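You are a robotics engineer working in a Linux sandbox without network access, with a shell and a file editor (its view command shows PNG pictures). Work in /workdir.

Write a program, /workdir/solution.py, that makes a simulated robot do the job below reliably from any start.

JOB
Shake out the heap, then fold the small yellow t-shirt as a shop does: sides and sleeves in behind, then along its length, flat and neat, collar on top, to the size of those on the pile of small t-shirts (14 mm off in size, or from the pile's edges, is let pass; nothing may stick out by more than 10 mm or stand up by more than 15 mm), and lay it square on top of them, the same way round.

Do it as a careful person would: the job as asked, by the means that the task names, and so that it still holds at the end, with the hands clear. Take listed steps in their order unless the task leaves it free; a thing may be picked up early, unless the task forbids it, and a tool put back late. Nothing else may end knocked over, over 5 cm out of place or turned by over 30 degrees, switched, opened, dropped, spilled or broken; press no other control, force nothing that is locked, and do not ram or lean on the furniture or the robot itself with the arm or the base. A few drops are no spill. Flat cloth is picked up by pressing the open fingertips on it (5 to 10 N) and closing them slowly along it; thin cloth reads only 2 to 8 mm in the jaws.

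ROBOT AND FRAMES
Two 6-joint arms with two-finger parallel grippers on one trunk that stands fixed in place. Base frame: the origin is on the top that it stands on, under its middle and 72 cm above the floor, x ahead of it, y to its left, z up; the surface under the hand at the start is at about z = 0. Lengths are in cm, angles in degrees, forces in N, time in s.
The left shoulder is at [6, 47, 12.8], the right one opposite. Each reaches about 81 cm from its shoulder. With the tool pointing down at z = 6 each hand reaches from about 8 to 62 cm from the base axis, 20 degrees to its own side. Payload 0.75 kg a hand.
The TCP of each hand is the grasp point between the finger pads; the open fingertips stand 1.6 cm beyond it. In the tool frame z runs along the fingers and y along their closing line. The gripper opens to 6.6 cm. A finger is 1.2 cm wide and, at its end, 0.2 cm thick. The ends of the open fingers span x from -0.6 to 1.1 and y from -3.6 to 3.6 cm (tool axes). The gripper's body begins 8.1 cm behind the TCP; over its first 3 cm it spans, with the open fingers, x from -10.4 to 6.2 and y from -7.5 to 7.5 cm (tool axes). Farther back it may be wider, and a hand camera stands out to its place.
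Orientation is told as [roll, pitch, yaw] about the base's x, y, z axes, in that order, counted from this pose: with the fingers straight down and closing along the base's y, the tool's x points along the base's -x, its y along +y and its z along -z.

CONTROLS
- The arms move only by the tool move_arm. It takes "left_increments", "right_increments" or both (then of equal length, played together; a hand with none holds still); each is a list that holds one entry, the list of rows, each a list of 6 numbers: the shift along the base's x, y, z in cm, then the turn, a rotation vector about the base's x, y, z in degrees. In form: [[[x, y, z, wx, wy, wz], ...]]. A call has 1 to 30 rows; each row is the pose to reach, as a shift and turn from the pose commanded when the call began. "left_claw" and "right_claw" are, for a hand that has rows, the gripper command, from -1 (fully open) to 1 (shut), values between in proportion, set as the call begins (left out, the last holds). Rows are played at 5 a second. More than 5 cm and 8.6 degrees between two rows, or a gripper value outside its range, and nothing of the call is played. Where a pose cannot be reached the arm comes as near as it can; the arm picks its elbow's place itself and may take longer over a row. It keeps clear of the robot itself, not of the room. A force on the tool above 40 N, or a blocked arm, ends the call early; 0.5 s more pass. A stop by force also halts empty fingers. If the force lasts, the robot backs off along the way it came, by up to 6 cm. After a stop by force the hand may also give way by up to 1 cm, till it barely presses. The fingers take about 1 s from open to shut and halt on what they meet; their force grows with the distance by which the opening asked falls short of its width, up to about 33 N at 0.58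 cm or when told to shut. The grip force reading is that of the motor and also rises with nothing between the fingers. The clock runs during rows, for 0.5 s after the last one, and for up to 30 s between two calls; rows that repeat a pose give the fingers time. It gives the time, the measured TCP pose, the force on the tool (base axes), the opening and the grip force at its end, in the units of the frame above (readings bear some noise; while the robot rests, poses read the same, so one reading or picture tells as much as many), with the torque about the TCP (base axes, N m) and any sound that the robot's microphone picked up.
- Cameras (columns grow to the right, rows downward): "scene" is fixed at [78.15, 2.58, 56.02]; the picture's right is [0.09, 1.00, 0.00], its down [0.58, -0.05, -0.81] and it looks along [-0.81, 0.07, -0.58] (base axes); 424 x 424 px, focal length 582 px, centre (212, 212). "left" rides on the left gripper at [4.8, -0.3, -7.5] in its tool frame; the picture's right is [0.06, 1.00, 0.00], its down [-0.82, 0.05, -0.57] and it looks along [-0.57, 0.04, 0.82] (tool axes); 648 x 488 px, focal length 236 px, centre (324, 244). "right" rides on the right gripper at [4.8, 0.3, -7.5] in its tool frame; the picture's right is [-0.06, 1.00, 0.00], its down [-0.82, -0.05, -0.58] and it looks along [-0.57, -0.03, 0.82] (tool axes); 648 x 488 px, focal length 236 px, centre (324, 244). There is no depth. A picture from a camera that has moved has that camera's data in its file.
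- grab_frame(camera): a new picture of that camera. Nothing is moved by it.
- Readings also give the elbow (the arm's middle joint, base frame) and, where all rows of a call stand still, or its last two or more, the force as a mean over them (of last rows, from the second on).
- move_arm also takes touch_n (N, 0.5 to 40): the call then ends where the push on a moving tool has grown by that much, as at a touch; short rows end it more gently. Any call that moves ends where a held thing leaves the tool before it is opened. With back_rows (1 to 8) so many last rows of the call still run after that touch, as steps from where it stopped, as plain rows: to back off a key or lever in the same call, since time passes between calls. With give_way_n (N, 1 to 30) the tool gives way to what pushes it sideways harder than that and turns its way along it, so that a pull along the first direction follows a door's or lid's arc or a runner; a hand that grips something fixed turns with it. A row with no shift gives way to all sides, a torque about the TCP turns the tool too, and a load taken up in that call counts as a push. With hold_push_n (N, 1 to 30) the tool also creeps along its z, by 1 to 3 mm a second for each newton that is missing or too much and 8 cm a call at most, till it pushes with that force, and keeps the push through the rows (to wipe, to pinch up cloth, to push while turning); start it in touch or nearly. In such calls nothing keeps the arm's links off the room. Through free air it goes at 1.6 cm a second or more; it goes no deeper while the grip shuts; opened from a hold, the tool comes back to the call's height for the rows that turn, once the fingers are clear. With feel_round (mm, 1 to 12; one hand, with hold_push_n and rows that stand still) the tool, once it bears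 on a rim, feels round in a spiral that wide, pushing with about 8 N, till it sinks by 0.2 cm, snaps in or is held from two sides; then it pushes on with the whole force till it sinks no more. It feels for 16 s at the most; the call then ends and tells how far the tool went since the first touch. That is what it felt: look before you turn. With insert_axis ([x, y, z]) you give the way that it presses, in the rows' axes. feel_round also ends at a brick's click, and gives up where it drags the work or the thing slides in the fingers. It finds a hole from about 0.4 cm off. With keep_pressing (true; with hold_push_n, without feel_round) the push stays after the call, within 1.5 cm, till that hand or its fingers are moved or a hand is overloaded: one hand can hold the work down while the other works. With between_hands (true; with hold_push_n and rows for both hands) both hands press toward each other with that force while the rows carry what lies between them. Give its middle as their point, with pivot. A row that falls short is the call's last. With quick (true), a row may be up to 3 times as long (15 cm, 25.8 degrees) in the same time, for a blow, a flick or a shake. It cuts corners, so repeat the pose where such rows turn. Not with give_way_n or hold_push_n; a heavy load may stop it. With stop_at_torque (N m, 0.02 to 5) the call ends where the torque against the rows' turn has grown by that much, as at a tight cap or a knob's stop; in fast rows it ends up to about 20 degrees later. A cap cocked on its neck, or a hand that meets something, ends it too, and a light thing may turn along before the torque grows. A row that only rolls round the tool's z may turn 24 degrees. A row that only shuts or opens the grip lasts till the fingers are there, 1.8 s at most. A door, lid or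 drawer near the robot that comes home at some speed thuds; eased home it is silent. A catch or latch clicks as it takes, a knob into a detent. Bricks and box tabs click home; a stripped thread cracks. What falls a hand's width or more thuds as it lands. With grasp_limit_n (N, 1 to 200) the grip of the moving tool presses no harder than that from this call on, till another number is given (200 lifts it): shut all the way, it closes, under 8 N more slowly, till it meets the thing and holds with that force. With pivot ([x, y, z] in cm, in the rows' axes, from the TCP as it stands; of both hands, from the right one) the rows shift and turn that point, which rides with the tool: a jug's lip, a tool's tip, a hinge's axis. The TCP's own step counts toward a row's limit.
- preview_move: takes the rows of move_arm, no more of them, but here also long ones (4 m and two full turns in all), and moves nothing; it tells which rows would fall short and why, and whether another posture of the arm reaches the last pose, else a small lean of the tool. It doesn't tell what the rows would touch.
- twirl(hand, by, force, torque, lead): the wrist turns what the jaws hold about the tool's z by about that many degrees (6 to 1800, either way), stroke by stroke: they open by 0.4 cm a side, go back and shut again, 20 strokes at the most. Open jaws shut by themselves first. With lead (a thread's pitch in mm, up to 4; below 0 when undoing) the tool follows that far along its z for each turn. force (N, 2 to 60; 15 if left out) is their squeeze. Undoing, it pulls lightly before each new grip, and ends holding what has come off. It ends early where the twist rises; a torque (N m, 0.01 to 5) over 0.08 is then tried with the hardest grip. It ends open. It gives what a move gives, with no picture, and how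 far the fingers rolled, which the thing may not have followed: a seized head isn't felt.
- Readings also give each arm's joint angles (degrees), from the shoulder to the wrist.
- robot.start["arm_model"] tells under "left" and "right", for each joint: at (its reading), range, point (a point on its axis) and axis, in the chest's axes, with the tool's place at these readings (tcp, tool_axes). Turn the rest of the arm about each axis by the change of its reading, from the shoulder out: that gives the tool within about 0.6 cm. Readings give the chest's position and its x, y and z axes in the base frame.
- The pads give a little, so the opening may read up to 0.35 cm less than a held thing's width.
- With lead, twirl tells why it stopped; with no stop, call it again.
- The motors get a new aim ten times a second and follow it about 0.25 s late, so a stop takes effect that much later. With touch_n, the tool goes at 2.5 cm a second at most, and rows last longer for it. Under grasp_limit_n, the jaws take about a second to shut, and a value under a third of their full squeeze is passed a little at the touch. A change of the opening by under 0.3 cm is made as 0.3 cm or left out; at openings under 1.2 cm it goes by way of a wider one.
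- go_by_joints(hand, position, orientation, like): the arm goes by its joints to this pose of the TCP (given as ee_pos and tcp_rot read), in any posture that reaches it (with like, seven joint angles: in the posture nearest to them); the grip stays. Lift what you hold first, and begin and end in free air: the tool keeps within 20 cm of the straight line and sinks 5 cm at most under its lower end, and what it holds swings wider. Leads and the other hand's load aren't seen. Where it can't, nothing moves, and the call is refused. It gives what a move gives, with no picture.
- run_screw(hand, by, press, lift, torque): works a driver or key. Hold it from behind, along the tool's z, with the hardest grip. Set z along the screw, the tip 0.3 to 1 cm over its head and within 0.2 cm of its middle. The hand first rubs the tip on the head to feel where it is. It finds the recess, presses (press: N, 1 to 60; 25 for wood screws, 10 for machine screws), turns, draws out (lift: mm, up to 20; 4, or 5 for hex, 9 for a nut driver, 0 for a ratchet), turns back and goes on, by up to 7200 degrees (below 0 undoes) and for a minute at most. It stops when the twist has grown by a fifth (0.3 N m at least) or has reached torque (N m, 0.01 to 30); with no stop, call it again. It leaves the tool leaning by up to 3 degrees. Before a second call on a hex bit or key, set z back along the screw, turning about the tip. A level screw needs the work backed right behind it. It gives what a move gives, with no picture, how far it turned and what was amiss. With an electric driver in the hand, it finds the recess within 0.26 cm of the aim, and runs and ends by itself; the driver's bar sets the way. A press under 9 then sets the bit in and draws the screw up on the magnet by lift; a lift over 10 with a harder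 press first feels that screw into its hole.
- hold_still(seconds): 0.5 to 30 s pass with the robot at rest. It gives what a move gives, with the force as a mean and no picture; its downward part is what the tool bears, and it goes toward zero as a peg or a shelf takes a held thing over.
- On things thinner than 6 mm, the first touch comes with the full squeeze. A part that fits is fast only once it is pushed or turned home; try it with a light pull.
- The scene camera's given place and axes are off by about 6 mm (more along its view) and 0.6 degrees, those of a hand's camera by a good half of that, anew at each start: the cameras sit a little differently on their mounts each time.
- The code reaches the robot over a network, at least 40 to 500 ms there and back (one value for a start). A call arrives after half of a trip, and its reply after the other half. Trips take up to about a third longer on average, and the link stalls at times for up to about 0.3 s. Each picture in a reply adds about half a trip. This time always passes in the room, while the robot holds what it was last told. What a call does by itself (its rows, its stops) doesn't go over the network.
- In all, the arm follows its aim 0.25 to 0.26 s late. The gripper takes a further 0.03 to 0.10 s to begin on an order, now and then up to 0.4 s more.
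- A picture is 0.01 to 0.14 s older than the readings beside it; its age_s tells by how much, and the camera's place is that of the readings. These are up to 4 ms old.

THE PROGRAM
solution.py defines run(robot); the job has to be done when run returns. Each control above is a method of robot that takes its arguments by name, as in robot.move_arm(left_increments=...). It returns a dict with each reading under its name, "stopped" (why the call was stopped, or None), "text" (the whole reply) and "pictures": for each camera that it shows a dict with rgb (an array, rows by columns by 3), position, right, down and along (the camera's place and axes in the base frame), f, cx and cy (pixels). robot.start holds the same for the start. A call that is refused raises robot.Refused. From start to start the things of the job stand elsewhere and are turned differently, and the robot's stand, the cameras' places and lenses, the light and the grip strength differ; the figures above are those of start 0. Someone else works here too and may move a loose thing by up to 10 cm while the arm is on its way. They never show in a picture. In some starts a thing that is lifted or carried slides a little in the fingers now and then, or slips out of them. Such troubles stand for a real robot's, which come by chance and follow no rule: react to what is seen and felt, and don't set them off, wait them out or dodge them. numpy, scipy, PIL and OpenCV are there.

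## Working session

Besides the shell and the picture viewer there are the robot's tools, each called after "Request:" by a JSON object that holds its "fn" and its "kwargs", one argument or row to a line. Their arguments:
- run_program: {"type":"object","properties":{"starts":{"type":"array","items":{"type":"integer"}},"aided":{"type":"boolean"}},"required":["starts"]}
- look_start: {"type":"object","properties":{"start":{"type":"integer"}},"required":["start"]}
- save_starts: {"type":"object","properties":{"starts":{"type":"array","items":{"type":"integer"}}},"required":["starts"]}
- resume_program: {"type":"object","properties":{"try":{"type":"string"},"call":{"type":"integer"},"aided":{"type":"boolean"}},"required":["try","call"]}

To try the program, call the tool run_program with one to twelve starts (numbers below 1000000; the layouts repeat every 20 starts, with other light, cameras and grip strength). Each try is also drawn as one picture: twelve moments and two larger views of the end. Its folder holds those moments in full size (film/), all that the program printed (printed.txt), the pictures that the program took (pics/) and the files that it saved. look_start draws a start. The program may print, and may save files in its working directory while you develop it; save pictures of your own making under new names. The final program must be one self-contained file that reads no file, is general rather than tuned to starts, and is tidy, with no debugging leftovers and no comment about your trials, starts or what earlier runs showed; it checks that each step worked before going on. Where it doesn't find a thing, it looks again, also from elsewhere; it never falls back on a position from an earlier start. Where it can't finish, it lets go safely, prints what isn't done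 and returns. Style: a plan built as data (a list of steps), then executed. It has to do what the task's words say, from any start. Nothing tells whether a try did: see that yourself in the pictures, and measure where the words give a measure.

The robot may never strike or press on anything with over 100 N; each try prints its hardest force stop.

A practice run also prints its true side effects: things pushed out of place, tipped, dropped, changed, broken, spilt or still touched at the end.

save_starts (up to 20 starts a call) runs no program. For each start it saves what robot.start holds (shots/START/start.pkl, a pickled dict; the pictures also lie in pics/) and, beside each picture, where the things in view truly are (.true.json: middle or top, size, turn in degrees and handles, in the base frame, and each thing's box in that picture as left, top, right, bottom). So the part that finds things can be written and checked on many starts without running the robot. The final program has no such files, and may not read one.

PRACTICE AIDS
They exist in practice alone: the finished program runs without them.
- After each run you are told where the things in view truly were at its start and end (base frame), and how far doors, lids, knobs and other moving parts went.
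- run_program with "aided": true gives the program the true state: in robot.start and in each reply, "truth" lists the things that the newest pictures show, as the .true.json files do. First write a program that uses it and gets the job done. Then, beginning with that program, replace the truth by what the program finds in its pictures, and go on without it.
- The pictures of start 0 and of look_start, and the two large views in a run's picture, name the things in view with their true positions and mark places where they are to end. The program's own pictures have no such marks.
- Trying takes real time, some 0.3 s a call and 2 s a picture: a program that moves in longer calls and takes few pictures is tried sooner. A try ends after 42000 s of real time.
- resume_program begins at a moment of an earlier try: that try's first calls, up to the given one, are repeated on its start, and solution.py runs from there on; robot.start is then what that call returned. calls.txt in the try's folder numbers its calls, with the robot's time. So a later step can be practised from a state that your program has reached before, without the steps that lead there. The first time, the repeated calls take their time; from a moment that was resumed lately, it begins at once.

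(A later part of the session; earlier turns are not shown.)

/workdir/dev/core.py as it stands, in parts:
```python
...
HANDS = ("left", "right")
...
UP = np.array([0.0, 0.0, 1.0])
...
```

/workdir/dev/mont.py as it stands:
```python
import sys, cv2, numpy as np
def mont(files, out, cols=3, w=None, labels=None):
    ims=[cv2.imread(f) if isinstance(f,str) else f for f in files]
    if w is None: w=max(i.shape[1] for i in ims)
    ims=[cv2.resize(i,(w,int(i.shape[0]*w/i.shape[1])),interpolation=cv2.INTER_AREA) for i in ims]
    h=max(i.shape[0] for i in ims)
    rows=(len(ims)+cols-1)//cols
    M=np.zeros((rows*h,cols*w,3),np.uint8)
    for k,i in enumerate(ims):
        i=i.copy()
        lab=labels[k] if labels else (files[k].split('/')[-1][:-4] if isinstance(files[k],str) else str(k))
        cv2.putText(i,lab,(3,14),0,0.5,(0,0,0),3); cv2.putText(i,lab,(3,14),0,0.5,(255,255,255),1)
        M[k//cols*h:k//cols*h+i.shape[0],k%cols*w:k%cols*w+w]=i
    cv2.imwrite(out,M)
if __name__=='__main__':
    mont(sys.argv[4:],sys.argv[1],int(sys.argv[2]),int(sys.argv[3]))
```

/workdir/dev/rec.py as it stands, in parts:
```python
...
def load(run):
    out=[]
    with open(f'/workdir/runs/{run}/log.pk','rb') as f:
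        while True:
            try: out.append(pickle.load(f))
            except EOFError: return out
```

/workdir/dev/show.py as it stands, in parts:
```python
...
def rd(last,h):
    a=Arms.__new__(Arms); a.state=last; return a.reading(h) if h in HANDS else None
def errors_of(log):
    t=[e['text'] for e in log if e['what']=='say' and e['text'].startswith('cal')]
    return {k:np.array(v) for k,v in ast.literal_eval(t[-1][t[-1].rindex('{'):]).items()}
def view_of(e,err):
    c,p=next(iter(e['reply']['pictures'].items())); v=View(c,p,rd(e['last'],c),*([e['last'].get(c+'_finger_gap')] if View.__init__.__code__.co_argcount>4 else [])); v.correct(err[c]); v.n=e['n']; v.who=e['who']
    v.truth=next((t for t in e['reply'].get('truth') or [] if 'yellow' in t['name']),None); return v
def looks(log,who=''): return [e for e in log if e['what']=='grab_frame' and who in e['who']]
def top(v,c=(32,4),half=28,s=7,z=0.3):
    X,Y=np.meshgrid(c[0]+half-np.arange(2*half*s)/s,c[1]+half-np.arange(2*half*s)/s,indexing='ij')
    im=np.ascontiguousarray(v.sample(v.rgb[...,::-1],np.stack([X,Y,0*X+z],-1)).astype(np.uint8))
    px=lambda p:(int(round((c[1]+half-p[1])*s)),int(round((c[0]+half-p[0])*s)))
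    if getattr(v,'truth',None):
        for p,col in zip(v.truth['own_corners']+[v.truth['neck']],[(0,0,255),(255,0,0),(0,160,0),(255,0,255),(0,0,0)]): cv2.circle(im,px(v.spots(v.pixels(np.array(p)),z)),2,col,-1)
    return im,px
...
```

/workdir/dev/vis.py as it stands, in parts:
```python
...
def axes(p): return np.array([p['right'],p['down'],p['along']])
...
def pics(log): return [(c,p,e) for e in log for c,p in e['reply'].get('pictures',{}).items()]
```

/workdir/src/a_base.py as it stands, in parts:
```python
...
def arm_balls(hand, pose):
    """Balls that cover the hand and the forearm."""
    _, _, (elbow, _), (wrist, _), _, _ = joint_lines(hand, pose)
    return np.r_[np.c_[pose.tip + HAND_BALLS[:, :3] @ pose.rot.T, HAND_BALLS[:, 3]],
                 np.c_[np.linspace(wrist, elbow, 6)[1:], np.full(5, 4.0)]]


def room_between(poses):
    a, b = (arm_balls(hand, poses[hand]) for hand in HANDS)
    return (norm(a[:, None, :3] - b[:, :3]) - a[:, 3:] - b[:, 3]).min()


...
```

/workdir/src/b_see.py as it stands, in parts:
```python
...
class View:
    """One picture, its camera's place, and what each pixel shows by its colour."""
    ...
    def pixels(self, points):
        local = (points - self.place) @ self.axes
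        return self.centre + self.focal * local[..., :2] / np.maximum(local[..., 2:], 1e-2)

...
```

View /workdir/view/a.jpg

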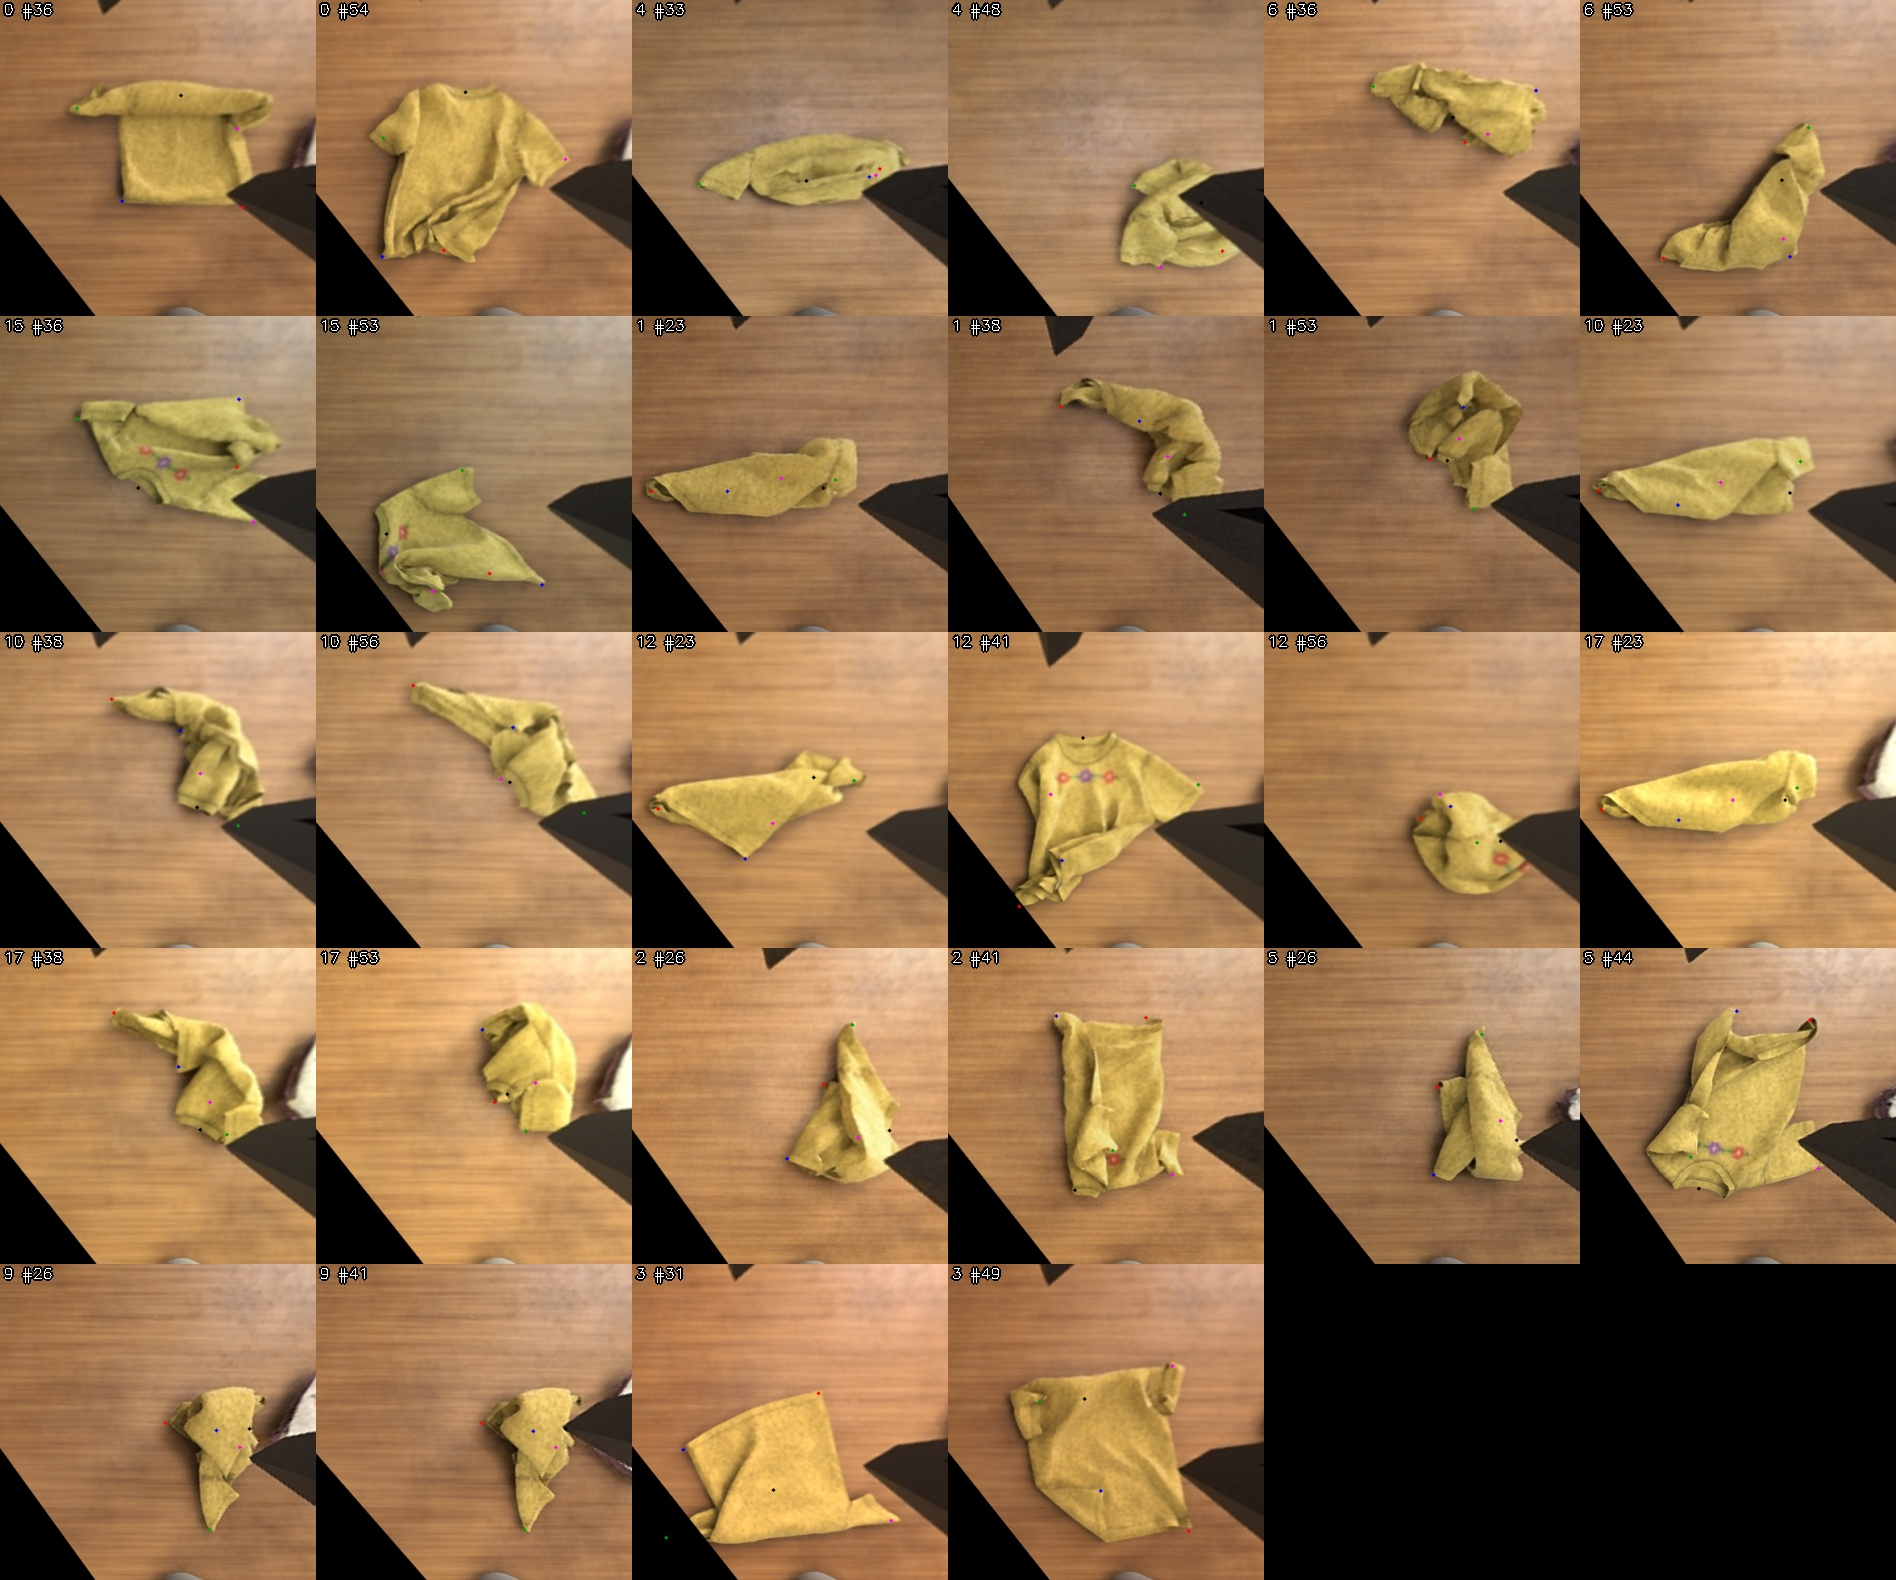

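```bash
cd /workdir; cat > dev/tr.py <<'E'
import sys; from rec import load; import numpy as np
run=sys.argv[1]; a,b=int(sys.argv[2]),int(sys.argv[3]); J='j' in sys.argv[4:]
f=lambda v,d=0:' '.join(f'{x:.{d}f}' for x in v)
for e in load(run):
    if not a<=e.get('n',0)<=b: continue
    if e['what']=='say': print('  >>',e['text'][:200])
    if e['what'] in('move_arm','hold_still','go_by_joints'):
        r=e['reply']; k=e['args']; s=f"#{e['n']} {e['who'].split('/')[-1]} t{r['t']}"
        for h in('left','right'):
            if h+'_increments' in k: s+=f" |{h[0].upper()} {f(r[h+'_ee_pos'],1)} F {f(r[h+'_ft_force'])} g{r[h+'_finger_gap']}"+(f" j {f(r[h+'_joint angles'])}" if J else '')
        t=[t for t in r.get('truth') or [] if 'yellow' in t['name']]
        if t and not J: s+=' || '+', '.join(f(p) for p in t[0]['own_corners'])
        if r['stopped']: s+=' !!'+r['stopped'][11:110]
        print(s)
E
cd dev; python3 tr.py 005_start4 13 27 j; echo; python3 tr.py 005_start0 38 54; echo; python3 tr.py 005_start12 25 40 j; echo; python3 tr.py 005_start3 27 30; python3 mont.py ../view/a.jpg 4 424 ../runs/005_start4/film/0[2-5]*.png $(ls ../runs/005_start{0,12,3,5}/pics/0[1-9]*_scene.png)
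```

```text
#13 pinch t15.6 |L 44.8 12.6 5.8 F 1 -2 4 g4.5 j 42 38 0 66 -1 77 -75
#15 pinch t17.0 |L 45.0 12.4 1.8 F 2 -2 6 g4.5 j 42 41 0 68 -2 72 -74
#16 pinch t23.0 |L 44.9 12.3 1.8 F -2 0 9 g0.42 j 43 41 0 69 -3 72 -74
#17 rope t24.8 |L 27.6 10.7 44.8 F 0 0 -6 g0.4 j 60 -12 0 74 -2 65 -1
#18 shake t27.0 |L 27.4 11.4 45.9 F -4 6 -12 g0.4 j 60 -13 0 74 -2 66 -1
#20 rope t30.0 |L 29.6 27.4 3.9 F 2 -2 4 g0.4 j 41 -3 0 133 -3 40 -0
  >> far end 3
#22 pinch t32.0 |R 34.2 -0.1 6.0 F 1 2 4 g4.5 j 57 45 0 53 4 84 -54
#24 pinch t33.5 |R 34.0 0.6 2.9 F -3 -7 8 g4.5 j 58 48 0 53 3 81 -53
#25 pinch t39.5 |R 33.8 0.9 2.5 F -3 -6 11 g0.75 j 59 48 0 53 3 80 -53
#26  t41.0 |L 28.2 19.7 21.8 F 3 -3 3 g0.4 j 52 -22 0 121 -2 47 -0 |R 29.1 -5.8 21.4 F -5 -7 -4 g0.68 j 58 2 0 96 9 52 -18 !!row 4 (left hand): the arm was blocked (upper arm on something outside); the commanded pose is now 
#27 stretch t42.2 |L 28.3 19.2 22.7 F 0 -2 -0 g0.4 j 52 -22 0 119 -1 47 -0 |R 28.4 -6.9 24.1 F -5 -6 -4 g0.68 j 58 -3 0 98 7 49 -12 !!row 3 (left hand): the arm was blocked (upper arm on something outside); the commanded pose is now 
  >> stretch 23.982777152662987 23.5943136314952 25.608787554275196

#38 pinch t50.1 |L 25.0 9.6 5.0 F 1 -1 5 g4.46 |R 23.2 -10.5 5.3 F 0 0 4 g4.5 || 23 -10 1, 24 10 0, 40 19 1, 37 -9 1
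#41 pinch t51.6 |L 25.0 9.6 1.9 F 0 -1 4 g4.46 |R 23.8 -10.2 2.2 F 0 2 10 g4.5 || 24 -10 1, 24 10 0, 40 19 1, 37 -9 1
#42 pinch t53.9 |L 25.1 9.5 1.6 F 0 -1 9 g0.18 |R 24.3 -10.4 2.2 F 0 -2 10 g0.32 || 24 -10 1, 25 10 0, 40 19 1, 37 -9 1
#43 hem t55.6 |L 27.3 14.1 37.0 F 1 -1 -5 g0.18 |R 27.4 -4.6 35.7 F 0 2 -2 g0.29 || 27 -3 35, 28 14 36, 22 14 14, 29 -6 10
#44 stretch t56.6 |L 27.4 14.8 37.5 F 3 -6 3 g0.18 |R 27.4 -5.3 36.1 F 6 11 8 g0.29 || 27 -4 36, 28 14 36, 24 15 14, 28 -7 10
  >> stretch 18 17.349185259668197 18.213731083992645
#45 stretch t57.5 |L 27.3 15.8 37.4 F 4 -8 7 g0.18 |R 27.1 -6.1 36.2 F 7 11 8 g0.29 || 27 -5 36, 28 15 36, 24 16 13, 27 -7 10
  >> stretch 20 19.153684883615345 19.91707809895819
#46 stretch t58.3 |L 27.2 16.5 37.3 F 4 -9 6 g0.18 |R 26.7 -7.0 36.1 F 6 12 7 g0.29 || 26 -6 36, 27 16 36, 25 18 13, 26 -7 10
  >> stretch 22 20.782003091899092 21.520920054681678
#47 stretch t59.2 |L 26.9 17.2 37.1 F 5 -11 8 g0.18 |R 26.5 -7.7 36.1 F 6 14 7 g0.29 || 26 -6 36, 27 17 36, 25 18 12, 26 -7 10
  >> stretch 24 22.19158884520362 23.013908837917995
#48 stretch t60.2 |L 26.6 17.9 36.9 F 4 -15 7 g0.22 |R 26.2 -8.4 36.0 F 6 18 7 g0.29 || 26 -7 36, 27 17 36, 25 19 12, 26 -8 10
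  >> stretch 26 23.649093170438604 24.416592718886882
#50 shake t62.7 |L 26.3 18.2 37.1 F -5 -4 -8 g0.22 |R 25.8 -8.9 36.6 F -4 2 -7 g0.29 || 26 -8 36, 26 18 36, 26 20 12, 26 -8 11
#51 lay t65.3 |L 14.3 18.4 3.9 F 0 -11 5 g0.18 |R 14.5 -8.8 3.9 F 0 9 4 g0.29 || 14 -8 3, 14 18 2, 35 20 0, 39 -13 0
#52 release t67.2 |L 14.1 20.9 8.2 F 0 -1 -7 g3.49 |R 14.0 -11.2 7.8 F 0 1 -6 g3.49 || 16 10 1, 14 20 0, 36 20 0, 32 -12 0
#53 survey t68.9 |L 23.6 25.8 41.2 F -4 5 -10 g6.59 |R 22.8 -19.2 39.9 F -5 -5 -11 g6.59 || 16 10 1, 14 20 0, 36 20 0, 32 -12 0

#25 pinch t43.0 |L 27.7 26.9 5.5 F 1 -2 4 g4.48 j 41 -1 0 126 3 56 -42 |R 20.5 11.4 5.2 F -3 -9 2 g4.51 j 71 49 0 49 17 72 -68
#28 pinch t45.9 |L 28.6 26.5 2.1 F 0 0 6 g4.48 j 41 5 0 127 3 49 -42 |R 20.9 12.0 2.0 F -4 -14 3 g4.48 j 71 53 0 48 17 70 -68
#29 pinch t52.2 |L 28.8 26.6 2.1 F 0 2 10 g0.67 j 40 5 0 127 3 49 -42 |R 21.1 12.5 1.9 F -4 -15 9 g0.22 j 71 53 0 47 17 69 -68
#30 hem t54.5 |L 26.9 14.1 37.0 F 1 0 -2 g0.48 j 57 -17 0 90 2 65 0 |R 27.2 -2.4 37.0 F 0 1 -6 g0.22 j 65 1 0 73 -2 61 1
#31 stretch t55.8 |L 27.1 14.5 37.3 F 4 -10 6 g0.48 j 56 -18 0 91 2 65 1 |R 27.1 -3.2 37.5 F 5 12 8 g0.22 j 65 -1 0 74 -3 61 1
  >> stretch 18 16.03956709652174 17.117534869250303
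#32 stretch t57.0 |L 26.8 15.4 37.3 F 4 -11 5 g0.48 j 56 -19 0 92 2 65 0 |R 27.0 -4.3 37.5 F 5 13 9 g0.22 j 65 -3 0 76 -3 61 1
  >> stretch 20 18.031892984796198 19.12798996235621
#33 stretch t58.2 |L 26.6 16.3 37.1 F 5 -11 5 g0.48 j 55 -21 0 94 2 65 0 |R 26.7 -5.0 37.4 F 5 16 9 g0.22 j 65 -4 0 78 -3 60 1
  >> stretch 22 19.587248489358277 20.52949098248663
#34 stretch t59.5 |L 26.2 16.9 36.9 F 7 -17 6 g0.48 j 55 -22 0 95 3 65 -0 |R 26.3 -5.7 37.3 F 5 19 9 g0.22 j 65 -6 0 81 -2 59 1
  >> stretch 24 20.793498612068234 21.81329869597902
#35 stretch t60.6 |L 25.9 17.5 36.7 F 6 -22 7 g0.48 j 55 -23 0 96 3 65 -0 |R 25.8 -6.3 37.3 F 6 26 9 g0.22 j 65 -8 0 82 -2 59 1
  >> stretch 26 22.024643085844318 23.094588110637524
#37 shake t63.9 |L 25.3 17.7 37.1 F -6 -12 -9 g0.51 j 55 -25 0 97 3 65 0 |R 25.3 -6.8 37.8 F -3 7 -8 g0.22 j 65 -10 0 84 -2 58 1
#38 lay t67.0 |L 14.8 17.3 4.2 F 1 -19 4 g0.48 j 73 -6 0 137 2 32 0 |R 14.0 -6.3 5.0 F 1 18 4 g0.22 j 80 9 0 118 -2 34 1
#39 release t70.4 |L 14.8 18.4 3.4 F -0 -2 2 g3.46 j 72 -5 0 138 2 33 1 |R 13.6 -4.9 5.8 F 1 5 1 g3.52 j 80 9 0 116 -2 32 0
#40 survey t72.5 |L 24.1 24.3 34.6 F -4 5 -9 g6.56 j 50 -18 0 86 2 98 -4 |R 24.2 -17.0 33.8 F -1 -4 -8 g6.59 j 59 -13 0 86 -1 86 0

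#27 shake t36.8 |L 27.0 26.2 34.7 F 2 -2 -7 g0.36 |R 27.2 -15.3 35.2 F 2 5 -1 g0.16 || 18 -2 15, 21 22 18, 28 24 35, 28 -14 34
#28 lay t39.5 |L 14.9 26.2 3.7 F 0 -4 4 g0.36 |R 14.9 -15.1 3.8 F -0 4 4 g0.16 || 36 -1 0, 28 23 0, 15 24 3, 15 -14 2
#29 release t42.7 |L 14.1 28.2 8.6 F 0 1 -5 g3.46 |R 14.2 -17.2 8.7 F 0 0 -6 g3.46 || 37 -1 0, 27 23 0, 12 26 1, 14 -14 0
#30 survey t44.4 |L 23.4 25.9 41.0 F -4 5 -11 g6.56 |R 23.7 -19.4 40.4 F -4 -6 -9 g6.57 || 37 -1 0, 27 23 0, 12 26 1, 14 -14 0
```

View /workdir/view/a.jpg

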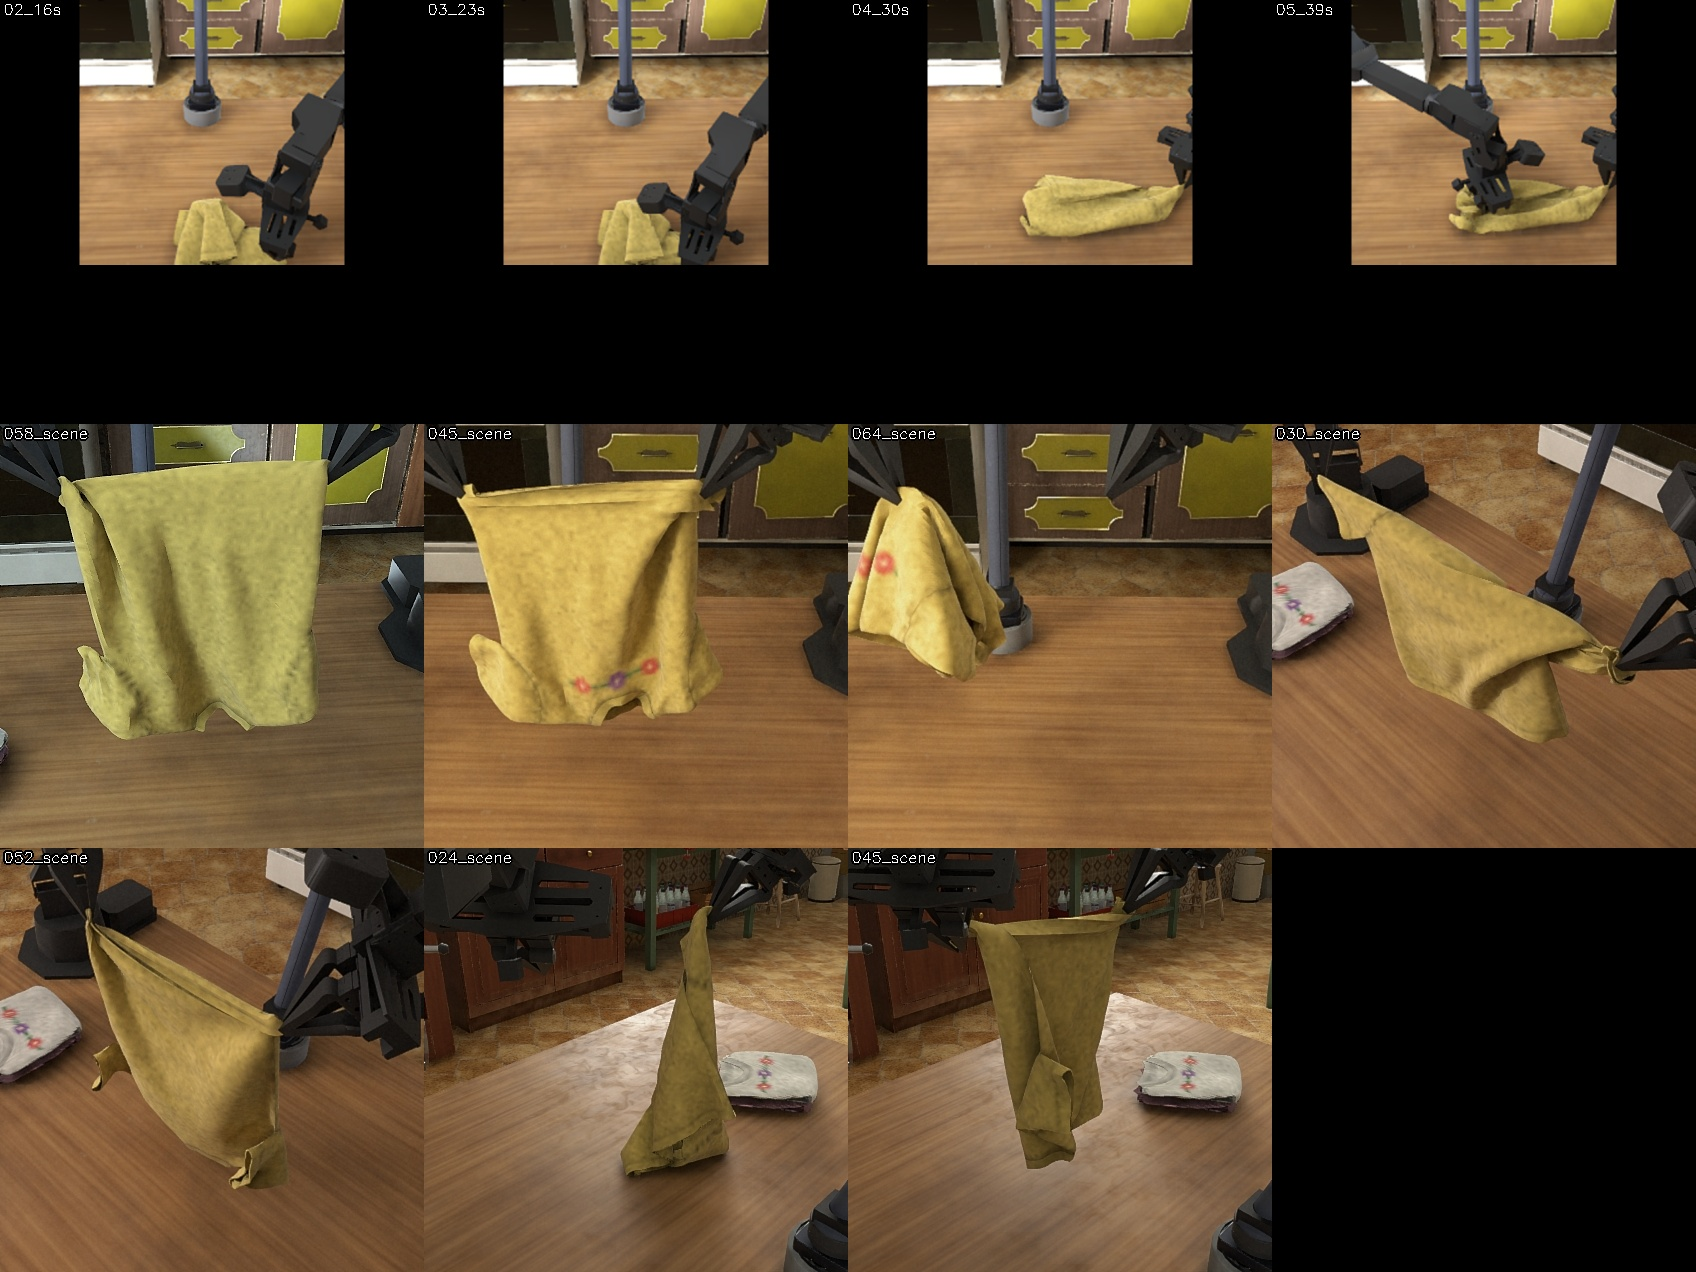

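```bash
cd /workdir/dev; python3 - <<'E'
from show import *
ims=[]
for run,n,c in [('005_start0',55,(30,5)),('005_start12',41,(30,6)),('005_start3',32,(26,6))]:
    log=load(run); err=errors_of(log); e=[e for e in looks(log) if e['n']==n][0]; v=view_of(e,err)
    im,px=top(v,c,21,15)
    for x in range(10,55,5):
        for y in range(-15,30,5): cv2.drawMarker(im,px((x,y)),(255,255,255) if x%10 or y%10 else (0,0,0),0,5)
    ims.append(im)
for run,n in [('005_start2',None),('004_start2',4),('004_start7',3)][1:]+[('004_start7',4)]:
    import vis
    P=vis.pics(vis.load(run)); c,p,e=P[3*n+2]; v=View(c,p,None); im=cv2.resize(v.rgb[...,::-1],None,fx=3,fy=3,interpolation=cv2.INTER_CUBIC)
    im=(255*(im/255)**.6).astype(np.uint8)
    for b in arm_balls('left',rd(e['last'],'left')):
        cv2.circle(im,tuple((v.pixels(b[:3])*3+1).astype(int)),int(3*v.focal*b[3]/((b[:3]-v.place)@v.axes[:,2])),(0,255,0),1)
    u=(v.pixels(rd(e['last'],'left').tip+12*UP)*3).astype(int); w=330 if '2' in run[-1] else 200
    ims.append(cv2.getRectSubPix(im,(2*w,2*w),(float(u[0]),float(u[1]))))
mont(ims,'../view/a.jpg',3,630)
E
python3 tr.py 005_start9 16 36 | cut -c1-110; python3 - <<'E'
import sys; sys.path.insert(0,'/workdir/dev')
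from show import *
for n in (1,10,12,17,4,2,5,6):
    for e in load(f'005_start{n}'):
        if e['what']=='move_arm':
            r=room_between({h:rd(e['reply'],h) for h in HANDS})
            if r<1.0 or 'other arm' in (e['reply']['stopped'] or ''): print(n,e['n'],round(r,1),bool(e['reply']['stopped']),end='; ')
E
```

```text
#16 pinch t20.6 |L 40.4 18.1 2.1 F 4 13 12 g4.5 |R 36.2 -4.7 1.7 F -2 -11 5 g4.44 || 25 6 0, 30 4 2, 36 -5 0, 
#17 pinch t23.0 |L 40.4 17.9 2.0 F 3 12 10 g0.0 |R 36.6 -4.8 1.6 F -1 -13 12 g0.18 || 25 6 0, 30 4 2, 37 -4 0,
#18  t24.8 |L 25.6 17.2 34.5 F 1 -0 -2 g0.0 |R 25.3 -6.2 35.2 F 4 8 4 g0.18 || 25 7 0, 21 -12 11, 26 -5 34, 30
#19 stretch t25.8 |L 25.5 17.8 35.0 F 4 -6 5 g0.0 |R 25.2 -7.1 35.3 F 3 9 6 g0.18 || 26 4 0, 20 -8 10, 26 -6 3
  >> stretch 28 22.920777324668375 34.73873918264737
#20 stretch t26.8 |L 25.4 18.8 35.0 F 4 -5 5 g0.0 |R 25.3 -8.0 35.4 F 4 10 5 g0.18 || 26 4 0, 20 -8 10, 26 -7 
  >> stretch 30 24.80347681785687 34.81881675186565
#22 shake t29.7 |L 25.6 18.8 34.3 F 2 -1 -5 g0.0 |R 25.4 -8.5 35.2 F 1 -0 -5 g0.18 || 31 2 0, 19 -8 10, 26 -7 
#23 lay t32.6 |L 12.8 17.9 2.9 F 0 -1 5 g0.0 |R 12.8 -7.2 4.0 F -0 2 5 g0.18 || 32 3 0, 30 -5 3, 13 -6 3, 28 -
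#24 release t35.2 |L 12.5 19.8 8.0 F -0 0 -6 g3.51 |R 12.3 -9.2 8.2 F 1 1 -6 g3.48 || 32 3 0, 30 -4 3, 13 -5 0
#25 survey t37.0 |L 21.9 23.3 40.6 F -3 6 -10 g6.6 |R 21.4 -16.5 40.7 F -4 -7 -10 g6.57 || 32 3 0, 30 -4 3, 13
#28 pinch t39.6 |L 29.4 4.1 9.3 F -10 14 2 g4.5 |R 27.7 -4.9 11.3 F -3 -17 -3 g4.47 || 32 3 0, 30 -4 3, 13 -5 
#31 pinch t41.5 |L 30.3 3.7 8.2 F -3 8 6 g4.5 |R 28.4 -4.9 10.3 F 4 -8 2 g4.47 || 32 3 0, 30 -4 3, 13 -5 0, 28
#32 pinch t43.5 |L 30.4 3.7 7.6 F -3 10 4 g0.0 |R 28.6 -4.9 9.7 F 4 -8 4 g0.0 || 32 3 0, 30 -4 3, 13 -5 0, 28 
#33 hem t45.3 |L 27.4 13.4 36.4 F 1 -1 -4 g0.0 |R 25.0 -1.9 36.4 F 1 3 -4 g0.0 || 32 3 0, 30 -4 3, 13 -5 0, 28
#34 stretch t46.3 |L 27.4 14.3 37.0 F 3 -8 4 g0.0 |R 24.9 -2.7 37.1 F 5 10 7 g0.0 || 32 3 0, 30 -4 3, 13 -5 0,
  >> stretch 18 15.15084498329357 7.847292526725379
#35 stretch t47.3 |L 27.4 15.3 37.0 F 3 -6 4 g0.0 |R 25.0 -3.6 37.2 F 5 10 6 g0.0 || 32 3 0, 30 -4 3, 13 -5 0,
  >> stretch 20 17.00404945986451 7.847292526725379
1 40 6.4 True; 10 40 9.7 True; 12 43 7.4 True; 12 46 7.5 True; 17 43 8.8 True; 4 35 8.5 True; 2 28 0.8 False; 
```

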